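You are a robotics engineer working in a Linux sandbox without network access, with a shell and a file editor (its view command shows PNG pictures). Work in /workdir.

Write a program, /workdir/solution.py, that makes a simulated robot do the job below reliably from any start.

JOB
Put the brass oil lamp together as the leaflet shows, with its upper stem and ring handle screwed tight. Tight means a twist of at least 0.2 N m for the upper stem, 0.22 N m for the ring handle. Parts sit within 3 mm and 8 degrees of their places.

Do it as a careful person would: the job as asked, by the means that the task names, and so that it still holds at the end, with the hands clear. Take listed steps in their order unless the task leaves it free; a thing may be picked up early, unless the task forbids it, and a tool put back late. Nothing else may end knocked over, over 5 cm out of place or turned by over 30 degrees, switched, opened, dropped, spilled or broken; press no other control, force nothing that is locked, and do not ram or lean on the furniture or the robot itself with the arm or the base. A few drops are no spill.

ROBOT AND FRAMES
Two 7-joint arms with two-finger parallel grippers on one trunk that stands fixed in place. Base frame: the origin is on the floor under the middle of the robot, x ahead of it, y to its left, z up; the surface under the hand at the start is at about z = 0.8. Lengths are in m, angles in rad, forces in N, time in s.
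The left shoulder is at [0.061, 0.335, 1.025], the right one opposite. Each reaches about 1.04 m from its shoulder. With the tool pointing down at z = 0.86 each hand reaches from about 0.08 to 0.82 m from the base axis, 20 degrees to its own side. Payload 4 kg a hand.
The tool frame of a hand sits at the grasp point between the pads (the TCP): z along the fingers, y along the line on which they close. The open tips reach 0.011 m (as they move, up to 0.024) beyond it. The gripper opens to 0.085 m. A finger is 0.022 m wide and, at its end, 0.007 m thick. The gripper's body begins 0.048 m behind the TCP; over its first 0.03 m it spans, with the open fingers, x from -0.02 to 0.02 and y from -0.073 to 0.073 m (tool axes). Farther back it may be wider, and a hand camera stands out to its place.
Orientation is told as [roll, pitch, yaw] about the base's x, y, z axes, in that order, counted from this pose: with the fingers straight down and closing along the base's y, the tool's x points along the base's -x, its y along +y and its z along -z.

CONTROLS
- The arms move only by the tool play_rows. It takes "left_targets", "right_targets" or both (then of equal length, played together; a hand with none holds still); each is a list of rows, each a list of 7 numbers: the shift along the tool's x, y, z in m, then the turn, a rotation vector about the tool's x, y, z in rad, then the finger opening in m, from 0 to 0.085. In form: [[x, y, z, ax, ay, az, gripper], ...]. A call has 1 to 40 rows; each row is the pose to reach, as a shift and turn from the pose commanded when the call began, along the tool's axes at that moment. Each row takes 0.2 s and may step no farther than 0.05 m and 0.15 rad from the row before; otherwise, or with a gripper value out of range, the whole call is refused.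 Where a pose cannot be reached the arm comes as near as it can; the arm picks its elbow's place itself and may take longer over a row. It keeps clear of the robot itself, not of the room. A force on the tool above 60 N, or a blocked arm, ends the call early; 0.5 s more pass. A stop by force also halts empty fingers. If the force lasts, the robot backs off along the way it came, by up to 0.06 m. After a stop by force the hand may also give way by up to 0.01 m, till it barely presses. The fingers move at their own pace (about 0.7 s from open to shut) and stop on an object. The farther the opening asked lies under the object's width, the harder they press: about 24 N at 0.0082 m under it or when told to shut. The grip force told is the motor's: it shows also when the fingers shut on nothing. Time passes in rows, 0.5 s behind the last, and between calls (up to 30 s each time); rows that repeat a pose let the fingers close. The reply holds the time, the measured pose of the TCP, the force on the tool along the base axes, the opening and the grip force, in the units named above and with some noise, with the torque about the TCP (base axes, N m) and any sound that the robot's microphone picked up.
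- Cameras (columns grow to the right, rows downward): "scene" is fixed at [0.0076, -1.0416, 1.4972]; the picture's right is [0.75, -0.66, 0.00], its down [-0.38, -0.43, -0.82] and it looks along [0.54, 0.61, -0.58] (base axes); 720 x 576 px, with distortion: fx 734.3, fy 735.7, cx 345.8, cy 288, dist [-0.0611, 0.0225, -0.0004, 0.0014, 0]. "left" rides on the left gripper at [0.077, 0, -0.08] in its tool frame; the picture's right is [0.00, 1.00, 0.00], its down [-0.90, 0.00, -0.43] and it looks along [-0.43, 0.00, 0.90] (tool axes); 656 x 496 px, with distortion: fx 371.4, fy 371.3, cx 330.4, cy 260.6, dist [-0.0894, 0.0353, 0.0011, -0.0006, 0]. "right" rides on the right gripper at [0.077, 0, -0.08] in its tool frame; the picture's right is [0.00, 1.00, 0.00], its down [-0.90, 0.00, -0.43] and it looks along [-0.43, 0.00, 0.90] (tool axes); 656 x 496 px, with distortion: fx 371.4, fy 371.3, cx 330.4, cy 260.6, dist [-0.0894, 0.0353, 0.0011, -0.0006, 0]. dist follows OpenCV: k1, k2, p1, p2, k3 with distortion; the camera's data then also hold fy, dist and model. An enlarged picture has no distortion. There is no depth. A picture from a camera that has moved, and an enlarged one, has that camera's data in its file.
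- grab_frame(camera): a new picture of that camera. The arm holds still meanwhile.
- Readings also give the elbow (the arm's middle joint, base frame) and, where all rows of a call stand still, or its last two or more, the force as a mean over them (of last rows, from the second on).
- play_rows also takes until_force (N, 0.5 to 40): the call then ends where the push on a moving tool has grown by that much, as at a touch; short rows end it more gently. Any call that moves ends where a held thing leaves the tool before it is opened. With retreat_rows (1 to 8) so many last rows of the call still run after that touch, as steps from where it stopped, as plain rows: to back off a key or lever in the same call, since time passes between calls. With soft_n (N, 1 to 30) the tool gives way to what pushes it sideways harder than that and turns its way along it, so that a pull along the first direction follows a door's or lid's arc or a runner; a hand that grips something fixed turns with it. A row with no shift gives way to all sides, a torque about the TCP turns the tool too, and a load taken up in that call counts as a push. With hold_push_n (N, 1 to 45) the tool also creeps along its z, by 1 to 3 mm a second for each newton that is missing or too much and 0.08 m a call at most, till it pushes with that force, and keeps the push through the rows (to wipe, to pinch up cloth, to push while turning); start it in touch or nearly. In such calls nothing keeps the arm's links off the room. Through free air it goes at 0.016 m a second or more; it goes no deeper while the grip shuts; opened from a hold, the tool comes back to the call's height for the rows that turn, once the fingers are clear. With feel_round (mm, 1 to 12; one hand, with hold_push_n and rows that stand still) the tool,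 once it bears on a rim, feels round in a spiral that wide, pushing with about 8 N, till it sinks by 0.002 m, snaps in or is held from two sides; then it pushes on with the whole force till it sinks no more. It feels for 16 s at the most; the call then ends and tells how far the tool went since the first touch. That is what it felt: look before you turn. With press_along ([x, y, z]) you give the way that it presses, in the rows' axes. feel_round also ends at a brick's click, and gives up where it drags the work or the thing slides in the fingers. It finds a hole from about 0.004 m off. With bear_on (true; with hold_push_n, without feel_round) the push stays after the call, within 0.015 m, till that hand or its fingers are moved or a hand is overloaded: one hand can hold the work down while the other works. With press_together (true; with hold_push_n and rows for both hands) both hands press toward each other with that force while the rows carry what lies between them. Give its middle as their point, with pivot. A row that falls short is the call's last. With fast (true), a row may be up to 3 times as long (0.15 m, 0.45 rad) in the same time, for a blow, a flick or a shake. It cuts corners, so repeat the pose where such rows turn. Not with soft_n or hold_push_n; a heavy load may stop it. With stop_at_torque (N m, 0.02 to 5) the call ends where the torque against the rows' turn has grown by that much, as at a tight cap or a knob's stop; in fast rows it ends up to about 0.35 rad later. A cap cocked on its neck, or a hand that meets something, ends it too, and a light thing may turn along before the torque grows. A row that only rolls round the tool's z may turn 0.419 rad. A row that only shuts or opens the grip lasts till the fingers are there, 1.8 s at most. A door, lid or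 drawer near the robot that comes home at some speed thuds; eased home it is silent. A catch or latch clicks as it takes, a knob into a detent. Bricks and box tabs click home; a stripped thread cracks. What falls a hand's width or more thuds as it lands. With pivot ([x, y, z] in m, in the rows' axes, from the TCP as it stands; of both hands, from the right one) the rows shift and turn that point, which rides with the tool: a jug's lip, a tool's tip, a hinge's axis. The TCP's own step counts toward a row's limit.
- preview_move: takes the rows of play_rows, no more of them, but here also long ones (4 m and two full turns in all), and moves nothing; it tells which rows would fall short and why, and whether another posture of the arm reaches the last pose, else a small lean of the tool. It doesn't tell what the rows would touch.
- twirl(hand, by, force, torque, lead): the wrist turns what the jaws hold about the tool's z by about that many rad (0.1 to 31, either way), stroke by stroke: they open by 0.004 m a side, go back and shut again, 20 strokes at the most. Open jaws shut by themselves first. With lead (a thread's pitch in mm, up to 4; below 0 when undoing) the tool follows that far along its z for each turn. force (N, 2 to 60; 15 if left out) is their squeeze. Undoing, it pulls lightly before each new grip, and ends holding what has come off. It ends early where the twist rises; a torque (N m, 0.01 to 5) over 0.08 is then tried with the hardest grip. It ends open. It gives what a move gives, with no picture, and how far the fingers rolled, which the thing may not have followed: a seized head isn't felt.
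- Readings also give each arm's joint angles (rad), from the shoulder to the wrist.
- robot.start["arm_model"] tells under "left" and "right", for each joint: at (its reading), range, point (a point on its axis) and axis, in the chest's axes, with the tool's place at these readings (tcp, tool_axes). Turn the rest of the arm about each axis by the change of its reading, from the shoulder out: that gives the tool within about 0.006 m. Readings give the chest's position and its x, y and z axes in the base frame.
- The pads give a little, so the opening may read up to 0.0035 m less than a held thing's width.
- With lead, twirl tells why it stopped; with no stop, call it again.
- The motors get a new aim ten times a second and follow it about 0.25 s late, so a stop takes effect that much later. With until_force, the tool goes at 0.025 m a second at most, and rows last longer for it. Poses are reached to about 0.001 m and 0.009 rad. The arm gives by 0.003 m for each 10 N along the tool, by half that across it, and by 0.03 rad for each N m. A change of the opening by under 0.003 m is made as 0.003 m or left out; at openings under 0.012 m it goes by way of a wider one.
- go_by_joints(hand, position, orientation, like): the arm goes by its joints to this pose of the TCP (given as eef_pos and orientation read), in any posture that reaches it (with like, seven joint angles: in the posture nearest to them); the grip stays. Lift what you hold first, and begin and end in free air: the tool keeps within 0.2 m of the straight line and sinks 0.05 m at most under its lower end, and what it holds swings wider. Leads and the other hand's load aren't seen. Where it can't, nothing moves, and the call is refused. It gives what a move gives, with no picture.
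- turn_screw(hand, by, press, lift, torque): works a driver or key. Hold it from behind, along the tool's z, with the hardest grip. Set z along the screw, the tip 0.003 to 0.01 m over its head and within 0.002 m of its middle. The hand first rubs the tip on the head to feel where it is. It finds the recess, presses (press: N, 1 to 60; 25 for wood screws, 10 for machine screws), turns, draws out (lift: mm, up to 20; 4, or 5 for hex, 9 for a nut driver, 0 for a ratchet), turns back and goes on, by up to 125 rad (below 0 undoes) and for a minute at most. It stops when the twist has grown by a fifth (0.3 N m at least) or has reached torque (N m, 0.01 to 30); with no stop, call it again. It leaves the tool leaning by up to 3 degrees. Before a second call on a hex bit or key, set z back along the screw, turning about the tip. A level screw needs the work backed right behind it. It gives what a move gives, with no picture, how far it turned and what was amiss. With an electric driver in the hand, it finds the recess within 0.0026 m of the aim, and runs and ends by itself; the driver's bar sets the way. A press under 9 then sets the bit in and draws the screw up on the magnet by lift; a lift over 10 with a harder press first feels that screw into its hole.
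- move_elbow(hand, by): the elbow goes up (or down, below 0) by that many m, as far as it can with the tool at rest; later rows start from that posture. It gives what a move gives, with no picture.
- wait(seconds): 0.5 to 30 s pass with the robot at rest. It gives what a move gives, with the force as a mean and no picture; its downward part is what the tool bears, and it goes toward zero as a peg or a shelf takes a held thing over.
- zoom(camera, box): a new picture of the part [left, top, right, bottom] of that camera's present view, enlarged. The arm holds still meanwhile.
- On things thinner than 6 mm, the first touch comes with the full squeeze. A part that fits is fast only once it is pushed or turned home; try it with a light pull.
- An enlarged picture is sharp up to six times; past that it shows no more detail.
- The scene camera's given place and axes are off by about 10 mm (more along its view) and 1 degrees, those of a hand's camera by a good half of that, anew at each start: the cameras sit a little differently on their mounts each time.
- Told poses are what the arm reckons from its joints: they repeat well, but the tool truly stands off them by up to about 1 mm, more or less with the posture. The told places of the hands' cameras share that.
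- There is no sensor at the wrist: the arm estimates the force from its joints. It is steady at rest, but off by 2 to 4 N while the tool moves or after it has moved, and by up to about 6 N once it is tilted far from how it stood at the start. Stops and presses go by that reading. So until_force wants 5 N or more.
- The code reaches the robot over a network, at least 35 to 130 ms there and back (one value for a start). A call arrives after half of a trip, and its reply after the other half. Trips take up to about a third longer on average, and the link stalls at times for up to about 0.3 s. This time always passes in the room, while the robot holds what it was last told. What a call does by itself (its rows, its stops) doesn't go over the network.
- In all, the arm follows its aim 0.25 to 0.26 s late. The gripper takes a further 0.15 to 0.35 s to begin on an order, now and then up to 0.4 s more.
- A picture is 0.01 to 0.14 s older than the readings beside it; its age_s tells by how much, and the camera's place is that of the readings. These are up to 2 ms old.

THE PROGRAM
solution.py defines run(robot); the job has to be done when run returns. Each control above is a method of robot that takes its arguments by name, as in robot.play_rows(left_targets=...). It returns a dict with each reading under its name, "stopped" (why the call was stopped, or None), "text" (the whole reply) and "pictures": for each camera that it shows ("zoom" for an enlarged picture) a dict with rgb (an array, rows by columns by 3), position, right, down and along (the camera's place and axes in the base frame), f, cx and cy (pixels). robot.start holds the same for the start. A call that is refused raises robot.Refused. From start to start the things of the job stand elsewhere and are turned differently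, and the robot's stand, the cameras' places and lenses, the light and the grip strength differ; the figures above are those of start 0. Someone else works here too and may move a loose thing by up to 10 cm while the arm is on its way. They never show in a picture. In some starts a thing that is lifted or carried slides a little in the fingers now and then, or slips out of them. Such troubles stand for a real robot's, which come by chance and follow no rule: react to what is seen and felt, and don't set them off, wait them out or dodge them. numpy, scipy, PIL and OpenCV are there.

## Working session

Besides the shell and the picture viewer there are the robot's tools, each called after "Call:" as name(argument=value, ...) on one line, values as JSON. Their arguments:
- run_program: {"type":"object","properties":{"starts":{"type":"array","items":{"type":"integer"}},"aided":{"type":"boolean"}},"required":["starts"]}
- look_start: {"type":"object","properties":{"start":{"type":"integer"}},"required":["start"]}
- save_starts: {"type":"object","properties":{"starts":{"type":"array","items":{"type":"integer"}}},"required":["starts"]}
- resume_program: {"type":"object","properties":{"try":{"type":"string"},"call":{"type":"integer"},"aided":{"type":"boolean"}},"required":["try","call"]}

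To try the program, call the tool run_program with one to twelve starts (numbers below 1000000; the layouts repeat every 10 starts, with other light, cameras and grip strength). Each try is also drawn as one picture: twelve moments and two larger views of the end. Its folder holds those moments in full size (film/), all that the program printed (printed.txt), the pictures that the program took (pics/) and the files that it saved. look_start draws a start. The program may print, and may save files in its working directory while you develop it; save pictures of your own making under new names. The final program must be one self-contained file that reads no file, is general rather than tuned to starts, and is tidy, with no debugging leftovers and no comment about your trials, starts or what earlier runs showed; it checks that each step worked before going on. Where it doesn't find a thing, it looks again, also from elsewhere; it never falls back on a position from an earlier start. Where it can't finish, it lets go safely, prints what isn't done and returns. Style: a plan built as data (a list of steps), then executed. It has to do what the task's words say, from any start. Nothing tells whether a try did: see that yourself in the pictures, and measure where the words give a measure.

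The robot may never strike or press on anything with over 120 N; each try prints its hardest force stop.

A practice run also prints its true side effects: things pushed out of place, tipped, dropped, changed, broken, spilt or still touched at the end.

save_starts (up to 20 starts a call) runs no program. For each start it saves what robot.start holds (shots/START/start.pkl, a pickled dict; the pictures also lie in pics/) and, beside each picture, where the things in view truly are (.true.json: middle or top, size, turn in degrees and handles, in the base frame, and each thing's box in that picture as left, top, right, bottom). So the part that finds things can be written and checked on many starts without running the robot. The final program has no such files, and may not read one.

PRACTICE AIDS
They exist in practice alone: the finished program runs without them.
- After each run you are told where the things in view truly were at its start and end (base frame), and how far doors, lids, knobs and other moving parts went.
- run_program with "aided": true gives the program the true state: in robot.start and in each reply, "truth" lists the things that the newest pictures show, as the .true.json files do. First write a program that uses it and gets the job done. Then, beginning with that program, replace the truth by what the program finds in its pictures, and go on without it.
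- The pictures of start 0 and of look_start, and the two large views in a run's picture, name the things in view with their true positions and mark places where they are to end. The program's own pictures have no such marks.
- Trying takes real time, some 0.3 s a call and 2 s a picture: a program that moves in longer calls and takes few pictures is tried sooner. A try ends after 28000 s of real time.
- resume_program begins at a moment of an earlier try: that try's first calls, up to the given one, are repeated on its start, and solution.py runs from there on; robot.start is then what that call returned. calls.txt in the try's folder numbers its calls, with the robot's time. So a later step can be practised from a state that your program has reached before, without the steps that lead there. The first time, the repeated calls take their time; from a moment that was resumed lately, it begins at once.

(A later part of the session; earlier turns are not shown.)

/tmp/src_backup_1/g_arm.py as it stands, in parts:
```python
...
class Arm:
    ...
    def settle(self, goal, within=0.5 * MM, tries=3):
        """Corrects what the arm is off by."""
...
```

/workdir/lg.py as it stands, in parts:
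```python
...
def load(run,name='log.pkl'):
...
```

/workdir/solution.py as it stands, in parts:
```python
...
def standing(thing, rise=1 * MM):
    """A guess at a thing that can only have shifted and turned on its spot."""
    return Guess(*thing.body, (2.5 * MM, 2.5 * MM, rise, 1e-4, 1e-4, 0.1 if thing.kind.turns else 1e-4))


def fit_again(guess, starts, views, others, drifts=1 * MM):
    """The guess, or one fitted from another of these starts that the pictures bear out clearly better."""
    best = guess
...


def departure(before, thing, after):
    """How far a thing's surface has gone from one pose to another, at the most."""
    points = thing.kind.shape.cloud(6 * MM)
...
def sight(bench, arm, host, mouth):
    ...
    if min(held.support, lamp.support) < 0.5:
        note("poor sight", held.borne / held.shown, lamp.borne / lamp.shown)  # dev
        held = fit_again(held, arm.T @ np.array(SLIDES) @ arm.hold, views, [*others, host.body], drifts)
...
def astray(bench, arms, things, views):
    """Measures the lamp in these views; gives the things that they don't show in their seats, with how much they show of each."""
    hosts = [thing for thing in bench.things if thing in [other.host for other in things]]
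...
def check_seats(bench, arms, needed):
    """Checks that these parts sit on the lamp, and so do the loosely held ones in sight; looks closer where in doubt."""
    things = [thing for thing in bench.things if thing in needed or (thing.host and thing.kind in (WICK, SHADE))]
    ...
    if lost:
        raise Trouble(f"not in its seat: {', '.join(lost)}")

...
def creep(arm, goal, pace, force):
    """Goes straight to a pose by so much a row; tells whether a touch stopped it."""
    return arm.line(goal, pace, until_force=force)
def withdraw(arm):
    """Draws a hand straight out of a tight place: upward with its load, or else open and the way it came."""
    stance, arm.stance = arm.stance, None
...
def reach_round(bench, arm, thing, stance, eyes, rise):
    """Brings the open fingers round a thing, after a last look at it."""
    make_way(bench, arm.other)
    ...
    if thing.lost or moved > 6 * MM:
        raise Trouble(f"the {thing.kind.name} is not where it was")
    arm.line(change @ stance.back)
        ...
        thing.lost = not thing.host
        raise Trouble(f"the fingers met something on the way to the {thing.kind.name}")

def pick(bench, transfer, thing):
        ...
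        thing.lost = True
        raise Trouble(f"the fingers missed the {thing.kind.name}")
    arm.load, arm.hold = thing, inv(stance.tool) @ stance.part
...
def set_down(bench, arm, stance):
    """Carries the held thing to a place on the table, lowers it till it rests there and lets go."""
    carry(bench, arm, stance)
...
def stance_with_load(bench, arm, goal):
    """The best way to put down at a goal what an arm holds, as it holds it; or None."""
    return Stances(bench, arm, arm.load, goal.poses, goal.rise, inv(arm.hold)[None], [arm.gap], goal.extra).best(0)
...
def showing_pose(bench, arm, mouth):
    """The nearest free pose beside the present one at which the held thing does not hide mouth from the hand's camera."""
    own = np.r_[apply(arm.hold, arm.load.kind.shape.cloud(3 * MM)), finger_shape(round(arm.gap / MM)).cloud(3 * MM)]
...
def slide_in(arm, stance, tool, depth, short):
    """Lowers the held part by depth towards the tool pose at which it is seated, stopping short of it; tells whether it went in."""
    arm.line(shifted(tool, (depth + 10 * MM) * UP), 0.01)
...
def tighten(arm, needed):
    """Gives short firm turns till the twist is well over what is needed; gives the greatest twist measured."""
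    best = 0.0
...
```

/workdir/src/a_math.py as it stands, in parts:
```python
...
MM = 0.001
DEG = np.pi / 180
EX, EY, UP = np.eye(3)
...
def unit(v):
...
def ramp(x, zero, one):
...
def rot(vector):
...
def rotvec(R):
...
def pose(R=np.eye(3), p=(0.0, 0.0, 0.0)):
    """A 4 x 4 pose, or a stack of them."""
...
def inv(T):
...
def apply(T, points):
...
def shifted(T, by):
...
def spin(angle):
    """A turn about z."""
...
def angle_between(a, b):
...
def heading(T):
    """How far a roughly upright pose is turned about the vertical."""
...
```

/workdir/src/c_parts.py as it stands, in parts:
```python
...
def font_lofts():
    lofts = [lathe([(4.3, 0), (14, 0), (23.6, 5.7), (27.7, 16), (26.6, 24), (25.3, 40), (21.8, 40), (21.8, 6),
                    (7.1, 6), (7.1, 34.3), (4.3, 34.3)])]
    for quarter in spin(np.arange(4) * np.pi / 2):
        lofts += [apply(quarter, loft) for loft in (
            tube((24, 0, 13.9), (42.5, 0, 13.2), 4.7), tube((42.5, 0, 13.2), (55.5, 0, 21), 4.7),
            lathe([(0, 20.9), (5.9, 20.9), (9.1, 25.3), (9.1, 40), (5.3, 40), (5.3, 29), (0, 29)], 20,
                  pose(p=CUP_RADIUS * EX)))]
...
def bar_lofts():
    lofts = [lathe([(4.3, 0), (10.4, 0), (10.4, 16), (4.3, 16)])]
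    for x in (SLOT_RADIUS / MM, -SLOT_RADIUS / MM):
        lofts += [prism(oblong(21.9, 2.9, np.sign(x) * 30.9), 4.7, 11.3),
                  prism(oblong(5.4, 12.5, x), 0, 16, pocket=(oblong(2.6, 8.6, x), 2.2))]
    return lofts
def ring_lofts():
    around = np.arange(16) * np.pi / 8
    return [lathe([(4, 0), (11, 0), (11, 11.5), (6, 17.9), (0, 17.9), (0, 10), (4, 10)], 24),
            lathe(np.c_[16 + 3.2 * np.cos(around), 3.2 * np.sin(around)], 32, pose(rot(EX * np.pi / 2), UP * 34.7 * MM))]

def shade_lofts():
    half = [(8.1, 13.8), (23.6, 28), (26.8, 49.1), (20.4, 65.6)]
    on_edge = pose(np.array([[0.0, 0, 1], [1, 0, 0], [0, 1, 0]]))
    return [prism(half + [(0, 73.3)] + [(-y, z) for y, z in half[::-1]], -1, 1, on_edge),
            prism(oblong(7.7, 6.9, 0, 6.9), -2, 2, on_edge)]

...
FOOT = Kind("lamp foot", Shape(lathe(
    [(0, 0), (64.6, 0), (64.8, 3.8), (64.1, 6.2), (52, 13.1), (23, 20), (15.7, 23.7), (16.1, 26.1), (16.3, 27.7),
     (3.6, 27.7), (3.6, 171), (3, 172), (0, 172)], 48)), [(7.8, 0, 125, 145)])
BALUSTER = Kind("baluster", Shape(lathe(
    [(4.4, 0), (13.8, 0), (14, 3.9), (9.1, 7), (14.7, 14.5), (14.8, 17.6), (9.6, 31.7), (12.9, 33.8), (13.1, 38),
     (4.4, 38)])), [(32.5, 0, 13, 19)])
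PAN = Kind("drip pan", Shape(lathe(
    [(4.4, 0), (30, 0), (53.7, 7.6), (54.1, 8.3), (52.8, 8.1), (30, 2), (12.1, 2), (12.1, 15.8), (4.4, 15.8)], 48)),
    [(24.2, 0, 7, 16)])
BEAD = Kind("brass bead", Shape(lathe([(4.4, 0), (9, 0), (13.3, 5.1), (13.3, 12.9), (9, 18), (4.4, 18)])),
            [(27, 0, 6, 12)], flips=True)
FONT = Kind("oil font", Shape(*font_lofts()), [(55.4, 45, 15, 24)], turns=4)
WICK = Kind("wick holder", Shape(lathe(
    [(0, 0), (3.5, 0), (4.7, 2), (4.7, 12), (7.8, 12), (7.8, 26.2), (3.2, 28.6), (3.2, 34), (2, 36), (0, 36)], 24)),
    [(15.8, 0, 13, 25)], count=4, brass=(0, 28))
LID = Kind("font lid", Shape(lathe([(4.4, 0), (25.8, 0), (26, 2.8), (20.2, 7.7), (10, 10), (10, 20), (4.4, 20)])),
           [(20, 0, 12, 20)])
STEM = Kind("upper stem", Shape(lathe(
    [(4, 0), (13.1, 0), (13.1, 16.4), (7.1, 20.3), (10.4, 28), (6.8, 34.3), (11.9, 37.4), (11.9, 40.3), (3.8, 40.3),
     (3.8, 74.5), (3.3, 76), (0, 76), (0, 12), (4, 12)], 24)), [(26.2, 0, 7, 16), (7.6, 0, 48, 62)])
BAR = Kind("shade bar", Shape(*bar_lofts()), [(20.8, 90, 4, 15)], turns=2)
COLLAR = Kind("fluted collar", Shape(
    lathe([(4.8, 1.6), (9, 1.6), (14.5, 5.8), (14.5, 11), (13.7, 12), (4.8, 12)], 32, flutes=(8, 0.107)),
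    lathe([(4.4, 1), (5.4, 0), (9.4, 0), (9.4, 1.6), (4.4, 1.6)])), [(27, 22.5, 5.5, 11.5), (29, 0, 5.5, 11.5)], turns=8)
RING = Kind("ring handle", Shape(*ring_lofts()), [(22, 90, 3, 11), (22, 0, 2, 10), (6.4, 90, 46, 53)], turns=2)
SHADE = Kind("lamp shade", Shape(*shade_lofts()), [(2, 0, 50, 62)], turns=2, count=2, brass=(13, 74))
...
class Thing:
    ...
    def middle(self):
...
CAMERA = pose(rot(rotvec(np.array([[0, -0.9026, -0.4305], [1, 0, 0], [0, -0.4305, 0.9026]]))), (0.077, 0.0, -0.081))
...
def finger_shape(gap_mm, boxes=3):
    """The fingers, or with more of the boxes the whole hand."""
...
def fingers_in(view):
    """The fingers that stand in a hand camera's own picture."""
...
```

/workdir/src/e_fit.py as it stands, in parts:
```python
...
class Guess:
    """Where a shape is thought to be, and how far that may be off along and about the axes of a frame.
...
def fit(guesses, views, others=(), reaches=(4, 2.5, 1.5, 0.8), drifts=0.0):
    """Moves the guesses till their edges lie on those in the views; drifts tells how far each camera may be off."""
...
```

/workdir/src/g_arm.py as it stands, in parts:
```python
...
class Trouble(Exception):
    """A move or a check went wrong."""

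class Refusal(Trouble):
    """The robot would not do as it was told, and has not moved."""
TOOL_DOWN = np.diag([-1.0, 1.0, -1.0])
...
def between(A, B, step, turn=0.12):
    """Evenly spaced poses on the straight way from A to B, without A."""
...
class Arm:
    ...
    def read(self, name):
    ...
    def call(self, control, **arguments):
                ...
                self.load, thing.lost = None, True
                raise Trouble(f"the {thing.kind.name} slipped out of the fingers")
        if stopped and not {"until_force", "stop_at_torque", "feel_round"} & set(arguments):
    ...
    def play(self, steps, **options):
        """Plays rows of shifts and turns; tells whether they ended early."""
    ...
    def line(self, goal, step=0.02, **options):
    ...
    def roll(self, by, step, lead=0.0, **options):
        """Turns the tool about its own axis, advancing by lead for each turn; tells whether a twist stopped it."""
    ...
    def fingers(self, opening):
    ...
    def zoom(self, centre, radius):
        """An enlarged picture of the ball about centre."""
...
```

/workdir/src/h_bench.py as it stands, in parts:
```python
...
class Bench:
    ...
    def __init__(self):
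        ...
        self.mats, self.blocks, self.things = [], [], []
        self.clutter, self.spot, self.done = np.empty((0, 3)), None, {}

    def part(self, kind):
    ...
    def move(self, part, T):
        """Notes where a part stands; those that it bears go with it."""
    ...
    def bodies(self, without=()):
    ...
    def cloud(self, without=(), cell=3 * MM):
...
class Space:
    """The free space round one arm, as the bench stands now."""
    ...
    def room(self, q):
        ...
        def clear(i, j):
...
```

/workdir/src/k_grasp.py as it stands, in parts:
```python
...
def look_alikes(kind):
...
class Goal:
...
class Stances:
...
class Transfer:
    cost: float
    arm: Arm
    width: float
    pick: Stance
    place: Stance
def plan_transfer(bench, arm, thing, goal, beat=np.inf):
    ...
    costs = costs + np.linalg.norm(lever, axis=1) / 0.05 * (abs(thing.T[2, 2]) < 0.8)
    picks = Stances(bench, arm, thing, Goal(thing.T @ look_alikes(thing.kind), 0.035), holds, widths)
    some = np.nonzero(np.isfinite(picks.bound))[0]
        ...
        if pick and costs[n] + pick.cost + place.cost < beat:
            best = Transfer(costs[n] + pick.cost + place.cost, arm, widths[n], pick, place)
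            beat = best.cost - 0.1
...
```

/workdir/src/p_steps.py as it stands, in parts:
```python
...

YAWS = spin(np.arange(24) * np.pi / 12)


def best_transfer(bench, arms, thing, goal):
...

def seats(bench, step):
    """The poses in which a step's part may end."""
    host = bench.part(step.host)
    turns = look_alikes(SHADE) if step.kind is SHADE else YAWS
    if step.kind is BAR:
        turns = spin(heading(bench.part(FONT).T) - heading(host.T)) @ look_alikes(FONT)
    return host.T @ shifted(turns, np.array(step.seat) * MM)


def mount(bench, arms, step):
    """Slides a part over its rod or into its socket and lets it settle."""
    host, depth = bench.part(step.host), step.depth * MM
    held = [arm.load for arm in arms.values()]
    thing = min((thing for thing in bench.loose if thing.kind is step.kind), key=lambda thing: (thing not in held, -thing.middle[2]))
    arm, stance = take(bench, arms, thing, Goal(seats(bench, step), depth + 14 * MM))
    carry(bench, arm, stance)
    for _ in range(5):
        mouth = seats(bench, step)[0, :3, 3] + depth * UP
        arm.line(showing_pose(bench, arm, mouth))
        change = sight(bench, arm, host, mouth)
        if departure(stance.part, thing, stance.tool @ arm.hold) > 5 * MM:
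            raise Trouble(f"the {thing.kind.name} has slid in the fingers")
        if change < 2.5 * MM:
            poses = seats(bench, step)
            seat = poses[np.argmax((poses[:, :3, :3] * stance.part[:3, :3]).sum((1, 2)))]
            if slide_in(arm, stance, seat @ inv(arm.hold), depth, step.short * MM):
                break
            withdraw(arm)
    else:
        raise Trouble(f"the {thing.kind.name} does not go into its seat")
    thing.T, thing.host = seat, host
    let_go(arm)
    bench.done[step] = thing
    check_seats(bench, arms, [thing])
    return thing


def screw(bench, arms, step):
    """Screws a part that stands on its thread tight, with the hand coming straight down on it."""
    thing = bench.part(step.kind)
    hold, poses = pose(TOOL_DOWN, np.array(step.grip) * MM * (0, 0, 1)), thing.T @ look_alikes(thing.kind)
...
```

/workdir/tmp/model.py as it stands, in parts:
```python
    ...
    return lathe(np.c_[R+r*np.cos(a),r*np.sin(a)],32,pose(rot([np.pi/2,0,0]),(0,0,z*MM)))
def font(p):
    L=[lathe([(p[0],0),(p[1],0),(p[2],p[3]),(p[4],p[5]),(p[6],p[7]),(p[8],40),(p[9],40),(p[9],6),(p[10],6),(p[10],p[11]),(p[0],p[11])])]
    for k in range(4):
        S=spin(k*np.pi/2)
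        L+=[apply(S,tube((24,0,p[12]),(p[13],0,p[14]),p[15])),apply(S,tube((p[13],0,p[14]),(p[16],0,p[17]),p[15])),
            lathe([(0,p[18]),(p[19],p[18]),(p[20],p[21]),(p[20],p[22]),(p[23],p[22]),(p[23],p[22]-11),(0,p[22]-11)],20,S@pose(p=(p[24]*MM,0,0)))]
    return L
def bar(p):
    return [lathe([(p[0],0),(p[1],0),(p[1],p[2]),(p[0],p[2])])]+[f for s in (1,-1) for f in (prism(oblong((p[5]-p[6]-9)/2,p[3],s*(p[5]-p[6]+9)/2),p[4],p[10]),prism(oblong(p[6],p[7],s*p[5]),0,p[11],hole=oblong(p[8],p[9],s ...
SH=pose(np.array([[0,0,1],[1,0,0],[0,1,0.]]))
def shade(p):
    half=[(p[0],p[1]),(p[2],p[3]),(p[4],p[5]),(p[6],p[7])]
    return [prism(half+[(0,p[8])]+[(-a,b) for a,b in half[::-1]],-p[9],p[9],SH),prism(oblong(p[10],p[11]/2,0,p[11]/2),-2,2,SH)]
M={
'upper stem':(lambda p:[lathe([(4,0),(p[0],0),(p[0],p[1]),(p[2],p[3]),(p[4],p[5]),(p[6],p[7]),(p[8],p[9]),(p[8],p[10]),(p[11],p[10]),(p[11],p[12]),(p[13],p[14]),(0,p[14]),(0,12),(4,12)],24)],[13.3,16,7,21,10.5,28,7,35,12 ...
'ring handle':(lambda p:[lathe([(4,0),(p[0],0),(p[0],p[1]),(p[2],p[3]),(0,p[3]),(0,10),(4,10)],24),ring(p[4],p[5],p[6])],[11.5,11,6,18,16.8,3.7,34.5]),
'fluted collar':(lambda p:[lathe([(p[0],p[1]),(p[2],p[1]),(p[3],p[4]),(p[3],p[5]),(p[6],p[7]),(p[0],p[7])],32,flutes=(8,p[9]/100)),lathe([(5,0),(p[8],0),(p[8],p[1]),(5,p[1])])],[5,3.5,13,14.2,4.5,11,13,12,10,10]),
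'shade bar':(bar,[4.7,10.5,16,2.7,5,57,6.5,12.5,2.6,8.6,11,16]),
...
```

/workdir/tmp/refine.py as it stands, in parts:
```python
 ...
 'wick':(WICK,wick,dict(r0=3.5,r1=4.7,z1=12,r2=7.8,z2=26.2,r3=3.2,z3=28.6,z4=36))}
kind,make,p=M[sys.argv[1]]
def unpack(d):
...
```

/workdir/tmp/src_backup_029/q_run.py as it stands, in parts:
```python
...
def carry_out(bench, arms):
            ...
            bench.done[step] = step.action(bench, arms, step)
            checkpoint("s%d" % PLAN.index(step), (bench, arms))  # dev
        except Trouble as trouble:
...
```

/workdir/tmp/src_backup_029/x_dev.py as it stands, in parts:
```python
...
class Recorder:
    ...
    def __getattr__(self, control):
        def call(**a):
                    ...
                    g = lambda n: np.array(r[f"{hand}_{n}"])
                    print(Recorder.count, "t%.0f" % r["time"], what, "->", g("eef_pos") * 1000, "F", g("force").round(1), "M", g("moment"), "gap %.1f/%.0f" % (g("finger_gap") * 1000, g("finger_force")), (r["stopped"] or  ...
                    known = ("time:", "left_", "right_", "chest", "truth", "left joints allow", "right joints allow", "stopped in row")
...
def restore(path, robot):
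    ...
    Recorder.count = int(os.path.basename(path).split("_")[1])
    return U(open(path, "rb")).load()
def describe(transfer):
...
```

```bash
cd /workdir && python3 - <<'EOF'
def sub(path, old, new, count=1):
    s=open(path).read()
    assert s.count(old)>=1, (path, old)
    open(path,'w').write(s.replace(old,new,count))
f='src/c_parts.py'
sub(f,'[(4.3, 0), (10.4, 0), (10.4, 16), (4.3, 16)]','[(4.3, 0), (10, 0), (10, 14.2), (4.3, 14.2)]')
sub(f,'oblong(21.9, 2.9, np.sign(x) * 30.9), 4.7, 11.3)','oblong(21.9, 2.8, np.sign(x) * 30.9), 3, 9.2)')
sub(f,'prism(oblong(5.4, 12.5, x), 0, 16, pocket=(oblong(2.6, 8.6, x), 2.2))','prism(oblong(5.3, 12.2, x), 0.6, 16, pocket=(oblong(2.35, 8.4, x), 3))')
sub(f,'[(4, 0), (11, 0), (11, 11.5), (6, 17.9), (0, 17.9), (0, 10), (4, 10)]','[(4.4, 0), (10.9, 0), (10.9, 11.8), (5.9, 18), (0, 18), (0, 10), (4.4, 10)]')
sub(f,'16 + 3.2 * np.cos(around), 3.2 * np.sin(around)], 32, pose(rot(EX * np.pi / 2), UP * 34.7 * MM)','16 + 3.25 * np.cos(around), 3.25 * np.sin(around)], 32, pose(rot(EX * np.pi / 2), UP * 34.9 * MM)')
sub(f,'[(8.1, 13.8), (23.6, 28), (26.8, 49.1), (20.4, 65.6)]','[(7.6, 12.1), (23.8, 28.3), (26.7, 49.9), (19.9, 65.5)]')
sub(f,'(0, 73.3)','(0, 72.5)')
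sub(f,'-1, 1, on_edge)','-0.95, 0.95, on_edge)')
sub(f,'prism(oblong(7.7, 6.9, 0, 6.9), -2, 2, on_edge)','prism(oblong(7.5, 6.05, 0, 6.05), -1.95, 1.95, on_edge)')
sub(f,'[(0, 0), (3.5, 0), (4.7, 2), (4.7, 12), (7.8, 12), (7.8, 26.2), (3.2, 28.6), (3.2, 34), (2, 36), (0, 36)]','[(0, 0), (2.7, 0), (4.55, 2), (4.55, 12), (7.75, 12), (7.75, 25.6), (3.3, 28.3), (3.3, 34), (2, 36.5), (0, 36.5)]')
sub(f,'''[(4, 0), (13.1, 0), (13.1, 16.4), (7.1, 20.3), (10.4, 28), (6.8, 34.3), (11.9, 37.4), (11.9, 40.3), (3.8, 40.3),
     (3.8, 74.5), (3.3, 76)''','''[(4, 0), (12.9, 0), (12.9, 16.1), (6.8, 20), (10.5, 27.7), (6.8, 34.2), (11.9, 37), (11.9, 40), (3.75, 40),
     (3.75, 75), (3, 76)''')
sub(f,'[(4.8, 1.6), (9, 1.6), (14.5, 5.8), (14.5, 11), (13.7, 12), (4.8, 12)], 32, flutes=(8, 0.107)','[(4.8, 1.6), (9.4, 1.6), (14.4, 4.8), (14.4, 11.2), (13.7, 12), (4.8, 12)], 32, flutes=(8, 0.128)')
sub(f,'(9.4, 0), (9.4, 1.6), (4.4, 1.6)','(8.9, 0), (8.9, 1.6), (4.4, 1.6)')
s=open('tmp/refine.py').read()
s=s.replace("kind,make,p=M[sys.argv[1]]",'''def font(p):
    lofts=[lathe([(4.3,0),(p['r1'],0),(p['r2'],p['z2']),(p['r3'],p['z3']),(p['r4'],24),(p['r5'],p['z5']),(p['r6'],p['z5']),(p['r6'],6),(p['r7'],6),(p['r7'],p['z7']),(4.3,p['z7'])])]
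    for quarter in spin(np.arange(4)*np.pi/2):
        lofts+=[apply(quarter,loft) for loft in (tube((24,0,p['a1']),(p['ax'],0,p['a2']),p['ar']),tube((p['ax'],0,p['a2']),(55.5,0,p['a3']),p['ar']),
            lathe([(0,p['c0']),(p['cr0'],p['c0']),(p['cr'],p['c1']),(p['cr'],p['c2']),(p['ch'],p['c2']),(p['ch'],29),(0,29)],20,pose(p=p['R']*MM*EX)))]
    return Shape(*lofts)
def prof(profile,sides,fixed=()):
    p={}
    for i,(r,z) in enumerate(profile):
        if r>0: p['r%d'%i]=r
        if z>0: p['z%d'%i]=z
    return (lambda p:Shape(lathe([(p.get('r%d'%i,0),p.get('z%d'%i,0)) for i in range(len(profile))],sides))),p
M['font']=(FONT,font,dict(r1=14,r2=23.6,z2=5.7,r3=27.7,z3=16,r4=26.6,r5=25.3,z5=40,r6=21.8,r7=7.1,z7=34.3,a1=13.9,ax=42.5,a2=13.2,a3=21,ar=4.7,c0=20.9,cr0=5.9,cr=9.1,c1=25.3,c2=40,ch=5.3,R=58))
M['lid']=(LID,*prof([(4.4,0),(25.8,0),(26,2.8),(20.2,7.7),(10,10),(10,20),(4.4,20)],32))
M['baluster']=(BALUSTER,*prof([(4.4,0),(13.8,0),(14,3.9),(9.1,7),(14.7,14.5),(14.8,17.6),(9.6,31.7),(12.9,33.8),(13.1,38),(4.4,38)],32))
M['bead']=(BEAD,*prof([(4.4,0),(9,0),(13.3,5.1),(13.3,12.9),(9,18),(4.4,18)],32))
kind,make,p=M[sys.argv[1]]''').replace("[:8]\n","[:6]\n")
open('tmp/refine.py','w').write(s)
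EOF
(timeout 560 python3 -m tmp.refine font > tmp/ref_font.txt 2>&1) & (for k in lid baluster bead; do OMP_NUM_THREADS=1 timeout 900 python3 -m tmp.refine $k > tmp/ref_$k.txt 2>&1; done) ; wait; tail -n 5 tmp/ref_{font,lid,baluster,bead}.txt | sed 's/np.float64//g'
```

```text
==> tmp/ref_font.txt <==
16 of 16
start ((448.5258852069247), (0.6216499083908567))
0.5 ((499.70140875908794), (0.6491481226183299)) {'r1': 14.5, 'r2': 24.23, 'z2': 5.92, 'r3': 27.59, 'z3': 15.5, 'r4': 26.53, 'r5': 25.13, 'z5': 39.91, 'r6': 21.8, 'r7': 6.99, 'z7': 33.55, 'a1': 14.65, 'ax': 43.0, 'a2': 13.36, 'a3': 21.21, 'ar': 4.67, 'c0': 21.0, 'cr0': 5.78, 'cr': 8.99, 'c1': 25.3, 'c2': 39.98, 'ch': 5.21, 'R': 58.07}
0.3 ((511.59619284740444), (0.6549766386113886)) {'r1': 14.95, 'r2': 24.48, 'z2': 5.96, 'r3': 27.5, 'z3': 15.54, 'r4': 26.52, 'r5': 25.12, 'z5': 39.93, 'r6': 21.81, 'r7': 6.97, 'z7': 33.75, 'a1': 14.97, 'ax': 42.7, 'a2': 13.21, 'a3': 21.21, 'ar': 4.65, 'c0': 21.02, 'cr0': 5.71, 'cr': 8.99, 'c1': 25.24, 'c2': 39.96, 'ch': 5.19, 'R': 58.06}
0.2 ((511.8790793388088), (0.6549246325281192)) {'r1': 14.75, 'r2': 24.45, 'z2': 5.99, 'r3': 27.54, 'z3': 15.58, 'r4': 26.49, 'r5': 25.1, 'z5': 39.92, 'r6': 21.81, 'r7': 6.97, 'z7': 34.05, 'a1': 14.92, 'ax': 42.59, 'a2': 13.18, 'a3': 21.16, 'ar': 4.64, 'c0': 20.98, 'cr0': 5.65, 'cr': 9.0, 'c1': 25.24, 'c2': 39.97, 'ch': 5.2, 'R': 58.07}

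==> tmp/ref_lid.txt <==
12 of 12
start ((294.6515511590532), (0.8360920940639726))
0.5 ((300.0546272494237), (0.8465984520060165)) {'r0': 4.9, 'r1': 25.71, 'r2': 25.96, 'z2': 2.94, 'r3': 20.21, 'z3': 7.68, 'r4': 9.87, 'z4': 10.08, 'r5': 10.02, 'z5': 20.0, 'r6': 4.38, 'z6': 20.17}
0.3 ((301.4875260688197), (0.8500513046354465)) {'r0': 4.92, 'r1': 25.64, 'r2': 25.98, 'z2': 3.03, 'r3': 20.4, 'z3': 7.66, 'r4': 9.85, 'z4': 10.13, 'r5': 10.05, 'z5': 20.08, 'r6': 4.38, 'z6': 20.27}
0.2 ((301.245482604004), (0.8484881681211198)) {'r0': 4.95, 'r1': 25.7, 'r2': 25.98, 'z2': 3.05, 'r3': 20.45, 'z3': 7.69, 'r4': 9.86, 'z4': 10.17, 'r5': 10.05, 'z5': 20.1, 'r6': 4.38, 'z6': 20.27}

==> tmp/ref_baluster.txt <==
16 of 16
start ((220.8144520697037), (0.8099271582074427))
0.5 ((234.8307328803199), (0.8343734694967353)) {'r0': 5.15, 'r1': 13.82, 'r2': 13.98, 'z2': 3.91, 'r3': 9.0, 'z3': 6.99, 'r4': 14.55, 'z4': 14.16, 'r5': 14.68, 'z5': 18.1, 'r6': 9.1, 'z6': 31.2, 'r7': 12.77, 'z7': 33.81, 'r8': 13.05, 'z8': 38.01, 'r9': 4.35, 'z9': 38.13}
0.3 ((237.65525965525669), (0.8401765255219762)) {'r0': 5.0, 'r1': 13.84, 'r2': 13.98, 'z2': 3.93, 'r3': 8.93, 'z3': 7.01, 'r4': 14.48, 'z4': 14.02, 'r5': 14.7, 'z5': 17.84, 'r6': 8.93, 'z6': 31.2, 'r7': 12.77, 'z7': 33.79, 'r8': 13.03, 'z8': 38.03, 'r9': 4.35, 'z9': 38.14}
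0.2 ((240.15984745312437), (0.8437658077456203)) {'r0': 4.98, 'r1': 13.84, 'r2': 13.99, 'z2': 3.95, 'r3': 8.94, 'z3': 7.04, 'r4': 14.43, 'z4': 13.95, 'r5': 14.78, 'z5': 17.54, 'r6': 8.88, 'z6': 30.95, 'r7': 12.79, 'z7': 33.79, 'r8': 13.02, 'z8': 38.02, 'r9': 4.36, 'z9': 38.12}

==> tmp/ref_bead.txt <==
14 of 14
start ((132.9095977078421), (0.8203115712318394))
0.5 ((132.80094481018492), (0.823420443222707)) {'r0': 4.88, 'r1': 8.85, 'r2': 13.25, 'z2': 4.9, 'r3': 13.16, 'z3': 12.74, 'r4': 8.96, 'z4': 18.07, 'r5': 4.41, 'z5': 17.89}
0.3 ((135.7200604872045), (0.8314171430664649)) {'r0': 4.82, 'r1': 8.83, 'r2': 13.25, 'z2': 4.79, 'r3': 13.21, 'z3': 12.81, 'r4': 8.98, 'z4': 18.12, 'r5': 4.44, 'z5': 18.19}
0.2 ((134.25794791216657), (0.8284471213557278)) {'r0': 4.85, 'r1': 8.6, 'r2': 13.16, 'z2': 4.78, 'r3': 13.16, 'z3': 12.73, 'r4': 8.99, 'z4': 18.19, 'r5': 4.44, 'z5': 18.21}
```

```bash
cd /workdir && python3 - <<'EOF'
def sub(path, old, new, count=1):
    s=open(path).read()
    assert s.count(old)>=1, (path, old)
    open(path,'w').write(s.replace(old,new,count))
f='src/c_parts.py'
sub(f,'(14, 0), (23.6, 5.7), (27.7, 16), (26.6, 24), (25.3, 40)','(14.7, 0), (24.4, 6), (27.5, 15.6), (26.5, 24), (25.1, 40)')
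sub(f,'(7.1, 6), (7.1, 34.3), (4.3, 34.3)','(7, 6), (7, 34), (4.3, 34)')
sub(f,'tube((24, 0, 13.9)','tube((24, 0, 14.9)')
sub(f,'[(0, 20.9), (5.9, 20.9), (9.1, 25.3), (9.1, 40), (5.3, 40), (5.3, 29), (0, 29)]','[(0, 21), (5.7, 21), (9, 25.2), (9, 40), (5.2, 40), (5.2, 29), (0, 29)]')
sub(f,'(9.1, 7), (14.7, 14.5), (14.8, 17.6), (9.6, 31.7), (12.9, 33.8), (13.1, 38)','(8.9, 7), (14.4, 14), (14.8, 17.6), (8.9, 31), (12.8, 33.8), (13, 38)')
sub(f,'[(20.8, 90, 4, 15)]','[(20, 90, 3, 13)]')
sub(f,'(13.3, 5.1), (13.3, 12.9)','(13.2, 5), (13.2, 13)')

f='src/g_arm.py'
sub(f,'''class Refusal(Trouble):''','''class Slip(Trouble):
    """The held thing has left the fingers."""


class Refusal(Trouble):''')
sub(f,'raise Trouble(f"the {thing.kind.name} slipped out','raise Slip(f"the {thing.kind.name} slipped out')

f='src/h_bench.py'
sub(f,'''self.clutter, self.spot, self.done = np.empty((0, 3)), None, {}''','''self.clutter, self.spot, self.done, self.tried = np.empty((0, 3)), None, {}, []''')

f='src/k_grasp.py'
sub(f,'''    picks = Stances(''','''    for kind, hand, along in bench.tried:
        costs = costs + 0.5 * (kind is thing.kind and hand == arm.hand) * (angle_between(holds[:, :3, 2], along) < 25 * DEG)
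    picks = Stances(''')
sub(f,'best = Transfer(costs[n] + pick.cost + place.cost, arm, widths[n], pick, place)','best = Transfer(costs[n] + pick.cost + place.cost, arm, holds[n], widths[n], pick, place)')
sub(f,'''    arm: Arm
    width''','''    arm: Arm
    hold: np.ndarray
    width''')
sub('src/q_run.py','''            checkpoint("s%d"''','''            bench.tried.clear()
            checkpoint("s%d"''')
EOF
cat > src/n_handle.py <<'EOF'


# ---------------------------------------------------------------- measuring parts in the hand and on the lamp

SWELL = 0.3 * MM
IN_HAND = (1.5 * MM, 0.4 * MM, 1.5 * MM, 0.015, 0.1, 0.015)
SEATED = (1.5 * MM, 1.5 * MM, 1.5 * MM, 0.04, 0.04, 0.05)
SLIDES = np.array([pose(rot(EY * turn), (x, 0, z)) for x, z, turn in itertools.product((-7 * MM, 0, 7 * MM), (0, 8 * MM), (-0.25, 0, 0.25))])


def standing(thing, shift=2.5 * MM, rise=1 * MM):
    """A guess at a thing that can only have shifted and turned on its spot."""
    return Guess(*thing.body, (shift, shift, rise, 1e-4, 1e-4, 0.1 if thing.kind.turns else 1e-4), swell=SWELL)


def shoves(thing):
    """Poses to which a standing thing may have been turned or pushed."""
    turns = np.arange(0.15, np.pi / thing.kind.turns, 0.15) if thing.kind.turns else np.empty(0)
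    return thing.T @ np.r_[spin(np.r_[turns, -turns]), pose(p=8 * MM * np.array([EX, -EX, EY, -EY]))]


def fit_again(guess, starts, views, others, drifts):
    """The guess, or one fitted from another of these starts that the pictures bear out clearly better."""
    best = guess
    for T in starts if guess.support < 0.5 else ():
        other = replace(guess, T=T)
        fit([other], views, others, (5, 3, 1.5, 0.8), drifts)
        best = other if other.support > max(best.support, guess.support + 0.08) and other.shown.sum() > 0.5 * guess.shown.sum() else best
    return best


def departure(before, thing, after):
    """How far a thing's surface has gone from one pose to another, at the most."""
    points = thing.kind.shape.cloud(6 * MM)
    if not thing.kind.turns:
        after = after @ spin(-heading(inv(before) @ after))
    return np.linalg.norm(apply(after, points) - apply(before, points), axis=1).max()


def sight(bench, arm, host, mouth):
    """Measures with both cameras how the held thing sits in the fingers and where its host stands.

    Gives the larger change, or None if the pictures don't show the thing.
    """
    thing = arm.load
    views = [zoom_on(eye, np.r_[thing.corners, mouth + 0.012 * np.r_[np.eye(3), -np.eye(3)]], 4 * MM) for eye in (arm, arm.other)]
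    [keep(v, "sight", kind=thing.kind.name, T=thing.T, tool=arm.T, host=host.kind.name, H=host.T, others=[(t.kind.name, t.T) for t in bench.things if t not in (thing, host)]) for v in views]  # dev
    others, drifts = [*bench.bodies([thing, host]), *fingers_in(views[0])], (0.0, 1.5 * MM)
    held, lamp = Guess(*thing.body, IN_HAND, arm.T, SWELL), standing(host, 1 * MM, 0.7 * MM)
    fit([held, lamp], views, others, (4, 2.5, 1.5, 0.8, 0.5), drifts)
    if min(held.support, lamp.support) < 0.5:
        note("poor sight", held.borne / held.shown, lamp.borne / lamp.shown)  # dev
        held = fit_again(held, arm.T @ SLIDES @ arm.hold, views, [*others, host.body], drifts)
        lamp = fit_again(lamp, shoves(host), views, [*others, (held.shape, held.T)], drifts)
        fit([held, lamp], views, others, (2.5, 1.5, 0.8, 0.5), drifts)
    D = inv(arm.T) @ held.T @ inv(thing.T) @ arm.T  # dev
    note("sight", thing.kind.name, held.borne / held.shown, D[:3, 3] / MM, rotvec(D[:3, :3]) / DEG, "lamp", lamp.borne / lamp.shown, (lamp.shown / MM).round(), (lamp.T - host.T)[:3, 3] / MM, heading(lamp.T @ inv(host.T)) / DEG)  # dev
    if not held.clear:
        return None
    stands = lamp.T if lamp.clear else host.T
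    change = max(departure(thing.T, thing, held.T), departure(host.T, host, stands))
    arm.hold, thing.T = inv(arm.T) @ held.T, held.T
    bench.move(host, stands)
    return change


def astray(bench, arms, things, views):
    """Measures the lamp in these views; gives the things that they don't show in their seats, with how much they show of each."""
    hosts, hands = [thing.host for thing in things], [arm.body for arm in arms.values()]
    shown = [thing for thing in dict.fromkeys([*bench.done.values(), *things]) if thing in things or (thing and thing in hosts)]
    bearers = [thing for thing in shown if thing in hosts or thing.kind in (FOOT, FONT, BAR)]

    def fitted():
        guesses = {thing: standing(thing) if thing in bearers else Guess(*thing.body, SEATED, swell=SWELL) for thing in shown}
        fit(list(guesses.values()), views, bench.bodies(shown) + hands, (4, 2.5, 1.5, 0.8), 1.5 * MM)
        return guesses

    guesses = fitted()
    for thing in bearers:
        guess = fit_again(guesses[thing], shoves(thing), views, bench.bodies([thing]) + hands, 1.5 * MM)
        if guess.clear and departure(thing.T, thing, guess.T) > 3 * MM:
            note("shoved", thing.kind.name, (guess.T - thing.T)[:3, 3] / MM, heading(guess.T @ inv(thing.T)) / DEG)  # dev
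            bench.move(thing, guess.T)
            guesses = fitted()
    [keep(v, "check", others=[(t.kind.name, t.T) for t in bench.things], fitted=[(t.kind.name, g.T) for t, g in guesses.items()]) for v in views]  # dev
    doubtful = {}
    for thing, guess in guesses.items():
        off = apply(guess.T, thing.kind.shape.middle) - thing.middle
        note("check", thing.kind.name, guess.borne / guess.shown, (guess.shown / MM).round(), off / MM, rotvec(guess.T[:3, :3] @ thing.T[:3, :3].T) / DEG)  # dev
        if guess.clear and thing in bearers:
            bench.move(thing, guess.T)
        if thing in things and not (guess.clear and (thing in bearers or np.linalg.norm(off[:2]) < 4 * MM) and abs(off[2]) < 2.8 * MM):
            doubtful[thing] = guess.shown.max()
    return doubtful


def check_seats(bench, arms, needed):
    """Checks that these parts sit on the lamp, and so do the loosely held ones in sight; looks closer where in doubt."""
    things = [thing for thing in bench.things if thing in needed or (thing.host and thing.kind in (WICK, BAR, SHADE))]
    views = [zoom_on(arm, np.concatenate([thing.corners for thing in things]), 15 * MM) for arm in arms.values()]
    sites = {thing: Site(thing.middle, thing.kind.shape.radius + 0.025, [thing.kind])
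             for thing, shown in astray(bench, arms, things, views).items() if thing in needed or shown > 45 * MM}
    examine(bench, arms, list(sites.values()))
    for thing, site in sites.items():
        thing.lost = not site.views or bool(astray(bench, arms, [thing], site.views))
    lost = [thing.kind.name for thing in sites if thing.lost]
    if lost:
        raise Trouble(f"not in its seat: {', '.join(lost)}")


# ---------------------------------------------------------------- taking and putting down

def creep(arm, goal, pace, force):
    """Goes straight to a pose by so much a row; tells whether a touch stopped it."""
    return arm.line(goal, pace, until_force=force)


def withdraw(arm):
    """Draws a hand straight out of a tight place: upward with its load, or else open and the way it came."""
    stance, arm.stance = arm.stance, None
    if stance and arm.load:
        arm.line(shifted(arm.T, (stance.above - arm.T)[2, 3] * UP), 0.008)
    elif stance:
        arm.fingers(stance.opening)
        arm.line(shifted(arm.T, (stance.back - stance.tool)[:3, 3]), 0.012)


def reach_round(bench, arm, thing, stance, eyes, rise):
    """Brings the open fingers round a thing, after a last look at it."""
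    make_way(bench, arm.other)
    arm.fingers(stance.opening)
    travel(bench, arm, stance.q_back)
    arm.line(stance.back)
    guess, views = standing(thing, rise=rise), [zoom_on(eye, thing.corners) for eye in eyes]
    [keep(v, "close", kind=thing.kind.name, T=thing.T) for v in views]  # dev
    guess.slack = (*guess.slack[:5], 0.1 if thing.kind.turns or thing.T[2, 2] < 0.99 else 1e-4)
    fit([guess], views, bench.bodies([thing]) + fingers_in(views[0]), (4, 2.5, 1.5, 0.8), (0.0, 1.5 * MM)[:len(views)])
    change, moved = guess.T @ inv(thing.T), departure(thing.T, thing, guess.T)
    note("pick", thing.kind.name, arm.hand, guess.borne / guess.shown, (guess.shown / MM).round(), (apply(change, thing.middle) - thing.middle) / MM, heading(change) / DEG)  # dev
    if not guess.clear and thing.host:
        check_seats(bench, arms_of(arm), [thing])
    thing.T, thing.lost = guess.T if guess.clear else thing.T, not (guess.clear or thing.host)
    if not guess.clear or moved > 6 * MM:
        raise Trouble(f"the {thing.kind.name} is not where it was")
    arm.line(change @ stance.back)
    arm.stance = stance
    if creep(arm, change @ stance.tool, 5 * MM, 12):
        thing.lost = not thing.host
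        raise Trouble(f"the fingers met something on the way to the {thing.kind.name}")


def pick(bench, transfer, thing):
    arm, stance = transfer.arm, transfer.pick
    bench.tried.append((thing.kind, arm.hand, transfer.hold[:3, 2]))
    reach_round(bench, arm, thing, stance, [arm], 0.2 * MM)
    arm.fingers(0)
    note("gripped", arm.gap / MM, transfer.width / MM, arm.read("finger_force"))  # dev
    if abs(arm.gap - transfer.width) > 4.5 * MM:
        thing.lost = True
        raise Trouble(f"the fingers missed the {thing.kind.name}")
    arm.load, arm.hold = thing, inv(stance.tool) @ stance.part
    arm.origin = arm.T @ arm.hold
    withdraw(arm)


def let_go(arm):
    arm.load = None
    withdraw(arm)


def carry(bench, arm, stance):
    make_way(bench, arm.other)
    travel(bench, arm, stance.q_above)
    arm.line(stance.above)


def set_down(bench, arm, stance):
    """Carries the held thing to a place on the table, lowers it till it rests there and lets go."""
    carry(bench, arm, stance)
    arm.stance = stance
    creep(arm, shifted(stance.part @ inv(arm.hold), -1 * MM * UP), 2 * MM, 7)
    arm.load.T = stance.part
    let_go(arm)


def stance_with_load(bench, arm, goal):
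    """The best way to put down at a goal what an arm holds, as it holds it; or None."""
    return Stances(bench, arm, arm.load, goal, inv(arm.hold)[None], [arm.gap]).best(0)


# ---------------------------------------------------------------- sliding a part into its seat

def poor_sight(tools):
    """A cost for tool poses whose camera looks upward, or along the line on which the other hand's camera looks."""
    along = tools[..., :3, :3] @ unit(-CAMERA[:3, 3])
    return ramp(np.abs(along[..., 1]), 0.65, 0.9) + 0.6 * ramp(along[..., 2], -0.1, 0.3)


def showing_pose(bench, arm, mouth):
    """The nearest free pose beside the present one at which the held thing does not hide mouth from the hand's camera."""
    own = np.r_[apply(arm.hold, arm.load.kind.shape.cloud(3 * MM)), finger_shape(round(arm.gap / MM)).cloud(3 * MM)]
    ways = spin(np.arange(12) * np.pi / 6)[:, :3, 0]
    space = Space(bench, arm)
    for T in shifted(arm.T, np.concatenate([[np.zeros(3)], *(ways * r for r in np.arange(0.01, 0.09, 0.006))])):
        local = apply(inv(T), mouth) - CAMERA[:3, 3]
        if angle_between(own - CAMERA[:3, 3], local).min() * np.linalg.norm(local) > 11 * MM:
            path = arm.chain.follow(arm.q, between(arm.T, T, 0.015))
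            if path is not None and space.room(path).min() > 5 * MM:
                return T
    return arm.T


def feel_for_mouth(arm):
    """Has a part that bears on the rim of its seat feel round for the way in; tells whether it sank."""
    height = arm.T[2, 3]
    arm.play(np.zeros((2, 6)), hold_push_n=5, feel_round=3, press_along=(-arm.T[2, :3]).tolist())
    note("felt", (arm.T[2, 3] - height) / MM)  # dev
    return arm.T[2, 3] < height - 2 * MM


def slide_in(arm, stance, tool, depth, short):
    """Lowers the held part by depth towards the tool pose at which it is seated, stopping short of it; tells whether it went in."""
    arm.line(shifted(tool, (depth + 10 * MM) * UP), 0.01)
    arm.stance = stance
    arm.line(shifted(tool, (depth + 4 * MM) * UP), 2 * MM)
    note("over", (arm.T - tool)[:3, 3] / MM - (0, 0, depth / MM + 4))  # dev
    touched = creep(arm, shifted(tool, max(depth - 8 * MM, short) * UP), 1 * MM, 6)
    note("entry", touched, (arm.T - tool)[:3, 3] / MM - (0, 0, depth / MM))  # dev
    if touched and arm.load.kind is SHADE:
        keep(arm.other.zoom(arm.load.T[:3, 3], 0.03), "watch")  # dev
        touched = not feel_for_mouth(arm)
        tool = shifted(tool, (arm.T - tool)[:3, 3] * (1, 1, 0))
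    if not touched and (arm.T - tool)[2, 3] > short + 1 * MM:
        touched = creep(arm, shifted(tool, short * UP), 3 * MM if depth > 20 * MM else 1 * MM, 10)
        note("slide", touched, (arm.T - tool)[:3, 3] / MM)  # dev
    keep(arm.other.zoom(arm.load.middle, 0.04), "watch")  # dev
    return not touched or (arm.T - tool)[2, 3] < min(short + 4 * MM, depth - 4 * MM)


# ---------------------------------------------------------------- screwing

LEAD, MOST_TWIST = 1.6 * MM, 0.42


class Winder:
    """A hand that stands over a threaded part with its open fingers round it."""

    def __init__(self, arm):
        self.arm, self.axis = arm, arm.T[:3, 3]

    def stroke(self, by, step, limit):
        """Grips, rolls clockwise and opens again; gives the twist that the fingers held and whether it stopped them."""
        arm = self.arm
        if arm.roll_left < min(by + 0.4, np.pi - 0.3):
            arm.roll(-np.pi, 0.4)
            arm.line(shifted(arm.T, (self.axis - arm.T[:3, 3]) * (1, 1, 0)))
        arm.fingers(0)
        start = arm.T
        stopped = arm.roll(min(by, arm.roll_left - 0.4), step, LEAD, stop_at_torque=limit)
        if by > 3 and not stopped:
            self.axis = (start + arm.T)[:3, 3] / 2
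        moment = arm.read("moment")[2]
        arm.fingers(arm.stance.opening)
        note("wring", by, stopped, "twist", moment - arm.read("moment")[2], self.axis / MM, arm.roll_left)  # dev
        twist = moment - arm.read("moment")[2]
        spy(arm)  # dev
        return twist, stopped

    def tighten(self, needed):
        """Gives short firm turns till the twist is well over what is needed; gives the greatest twist measured."""
        best = 0.0
        for _ in range(10):
            best = max(best, self.stroke(0.07, 0.035, MOST_TWIST)[0])
            if best > 1.5 * needed or best < 0.08:
                break
        return best

    def wind_home(self, needed):
        """Turns the part by half turns till it is tight; tells whether it got so."""
        for _ in range(20):
            twist, stopped = self.stroke(np.pi, 0.2, needed + 0.03)
            if (stopped or twist > 0.13) and self.tighten(needed) > 1.15 * needed:
                return True
        return False
EOF
python3 - <<'EOF'
def sub(path, old, new, count=1):
    s=open(path).read()
    assert s.count(old)>=1, (path, old)
    open(path,'w').write(s.replace(old,new,count))
f='/workdir/src/n_handle.py'
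sub(f,'''    if not guess.clear and thing.host:
        check_seats(bench, arms_of(arm), [thing])
    thing.T, thing.lost = guess.T if guess.clear else thing.T, not (guess.clear or thing.host)
    if not guess.clear or moved > 6 * MM:
        raise Trouble(f"the {thing.kind.name} is not where it was")
''','''    if guess.clear:
        thing.T = guess.T
    elif thing.host:
        check_seats(bench, {eye.hand: eye for eye in eyes}, [thing])
    else:
        thing.lost = True
    if not guess.clear or moved > 6 * MM:
        raise Trouble(f"the {thing.kind.name} is not where it was")
''')
f='/workdir/src/p_steps.py'
s=open(f).read()
a=s.index('def seats(');
s=s[:a]+'''def seats(bench, step):
    """The poses in which a step's part may end."""
    host = bench.part(step.host)
    turns = look_alikes(SHADE) if step.kind is SHADE else YAWS
    if step.kind is BAR:
        turns = spin(heading(bench.part(FONT).T) + BAR_LEAD - heading(host.T)) @ look_alikes(FONT)
    return host.T @ shifted(turns, np.array(step.seat) * MM)


def nearest_seat(bench, step, T):
    poses = seats(bench, step)
    return poses[np.argmax((poses[:, :3, :3] * T[:3, :3]).sum((1, 2)))]


def insert(bench, arm, stance, step):
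    """Takes aim with the part that is held over its seat and slides it in; where it meets the rim, it aims a little aside."""
    thing, depth, misses = arm.load, step.depth * MM, 0
    for _ in range(8):
        mouth = nearest_seat(bench, step, stance.part)[:3, 3] + depth * UP
        arm.line(showing_pose(bench, arm, mouth))
        change = sight(bench, arm, bench.part(step.host), mouth)
        if change is None:
            break
        if departure(stance.part, thing, stance.tool @ arm.hold) > 5 * MM:
            raise Trouble(f"the {thing.kind.name} has slid in the fingers")
        if change < 2.5 * MM:
            aside = 0.8 * MM * np.sqrt(misses) * rot(2.4 * misses * UP) @ EX
            if slide_in(arm, stance, shifted(nearest_seat(bench, step, stance.part), aside) @ inv(arm.hold), depth, step.short * MM):
                return
            withdraw(arm)
            misses += 1
    put_away(bench, arm)
    raise Trouble(f"the {thing.kind.name} could not be brought into its seat")


def mount(bench, arms, step):
    """Slides a part over its rod or into its socket and lets it settle."""
    held = [arm.load for arm in arms.values()]
    thing = min((thing for thing in bench.loose if thing.kind is step.kind), key=lambda thing: (thing not in held, -thing.middle[2]))
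    arm, stance = take(bench, arms, thing, Goal(seats(bench, step), (step.depth + 14) * MM, poor_sight))
    carry(bench, arm, stance)
    with contextlib.suppress(Slip):
        insert(bench, arm, stance, step)
    thing.T, thing.host, thing.lost = nearest_seat(bench, step, stance.part), bench.part(step.host), False
    let_go(arm)
    bench.done[step] = thing
    check_seats(bench, arms, [thing])
    return thing


def screw(bench, arms, step):
    """Screws a part that stands on its thread tight, with the hand coming straight down on it."""
    thing = bench.part(step.kind)
    hold, goal = pose(TOOL_DOWN, step.grip_height * MM * UP), Goal(thing.T @ look_alikes(thing.kind), 0.0)
    options = [(Stances(bench, arm, thing, goal, hold[None], [step.grip_width * MM]).best(0), arm) for arm in arms.values()]
    stance, arm = min((option for option in options if option[0]), key=lambda option: option[0].cost, default=(None, None))
    if not stance:
        raise Trouble(f"no hand can come down on the {thing.kind.name}")
    note("screw", arm.hand, stance.cost, stance.q_back)  # dev
    reach_round(bench, arm, thing, stance, [arm, arm.other], 2 * MM)
    winder, start = Winder(arm), arm.T
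    tight = winder.wind_home(step.twist)
    for _ in range(step.bedding * tight):
        winder.stroke(0.5, 0.0125, MOST_TWIST)
    turned = spin(heading(arm.T @ inv(start)) if thing.kind.turns else 0.0)
    thing.T = shifted(pose(thing.T[:3, :3]) @ turned, apply(thing.host.T, np.array(step.seat) * MM))
    withdraw(arm)
    if not tight:
        raise Trouble(f"the {thing.kind.name} does not get tight")
    check_seats(bench, arms, [thing])
    return thing


def finish(bench, arms, step):
    """Takes the hands away and checks the parts that nothing holds down."""
    for arm in arms.values():
        get_ready(bench, arm)
    check_seats(bench, arms, [thing for thing in bench.things if thing.kind in (WICK, BAR, RING, SHADE)])


@dataclass(eq=False)
class Step:
    """One thing to do. Lengths are in mm.

    seat: where the part ends in its host's frame; depth: how far it slides to get there; short: how high over it the fingers open.
    grip_width, grip_height: what the fingers turn round, and the TCP's height over the part's underside.
    twist: how tight, in N m; bedding: how many slow strokes follow, so that a later screw cannot turn this one on.
    """
    action: callable
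    kind: Kind = None
    host: Kind = None
    seat: tuple = None
    depth: float = 0.0
    short: float = 2.0
    grip_width: float = 0.0
    grip_height: float = 0.0
    twist: float = 0.0
    bedding: int = 0

    def __str__(self):
        return self.action.__name__ + (f" the {self.kind.name}" if self.kind else "")


PLAN = [
    Step(stand, FOOT),
    Step(mount, BALUSTER, FOOT, (0, 0, 28), 144),
    Step(mount, PAN, FOOT, (0, 0, 66), 106),
    Step(mount, BEAD, FOOT, (0, 0, 82), 90),
    Step(mount, FONT, FOOT, (0, 0, 100), 72),
    *[Step(mount, WICK, FONT, (x, y, 27.6), 12.4) for x, y in ((58, 0), (0, 58), (-58, 0), (0, -58))],
    Step(mount, LID, FOOT, (0, 0, 140), 32),
    Step(mount, STEM, FOOT, (0, 0, 165), 7, short=-1),
    Step(screw, STEM, seat=(0, 0, 160), grip_width=26, grip_height=34, twist=0.2, bedding=4),
    Step(mount, BAR, STEM, (0, 0, 40), 36),
    Step(mount, COLLAR, STEM, (0, 0, 54.2), 21.8),
    Step(mount, RING, STEM, (0, 0, 71.5), 4.5, short=-2.5),
    Step(screw, RING, seat=(0, 0, 66.2), grip_width=36, grip_height=50, twist=0.22),
    *[Step(mount, SHADE, BAR, (x, 0, 3.2), 12.8) for x in (58, -58)],
    Step(finish),
]
'''
s=s.replace('''YAWS = spin(np.arange(24) * np.pi / 12)
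''','''YAWS = spin(np.arange(24) * np.pi / 12)
BAR_LEAD = 4 * DEG  # tightening the ring handle draws the bar round by about this much
''')
open(f,'w').write(s)
f='/workdir/src/x_dev.py'
sub(f,'''    return U(open(path, "rb")).load()''','''    out = U(open(path, "rb")).load()
    out[0].__dict__.setdefault("tried", [])
    for a in out[1].values(): a.__dict__.setdefault("trail", [])
    return out''')
EOF
./build.sh 024_start34 695 && python3 -m tmp.r1 runs/024_start34/state_0520_s13.pkl
```

```text
2489 solution.py
left True False [ 1.4895  1.491   0.0002  0.3813  1.3421  1.4189 -1.8441] [ 0.4163 -0.3873  0.8846] [0.03 0.03]
left 1 24 13.697431802749634 [-0.0342  0.2043  0.001   1.6433 -0.9214  1.1222 -1.5788] [0.5386 0.123  1.1522] [0.03]
right 0 24 3.6281564235687256 [-0.943   0.3906 -0.7062  1.4862 -0.6429  1.304  -1.5152] [ 0.5386 -0.303   1.1521] [0.03]
```

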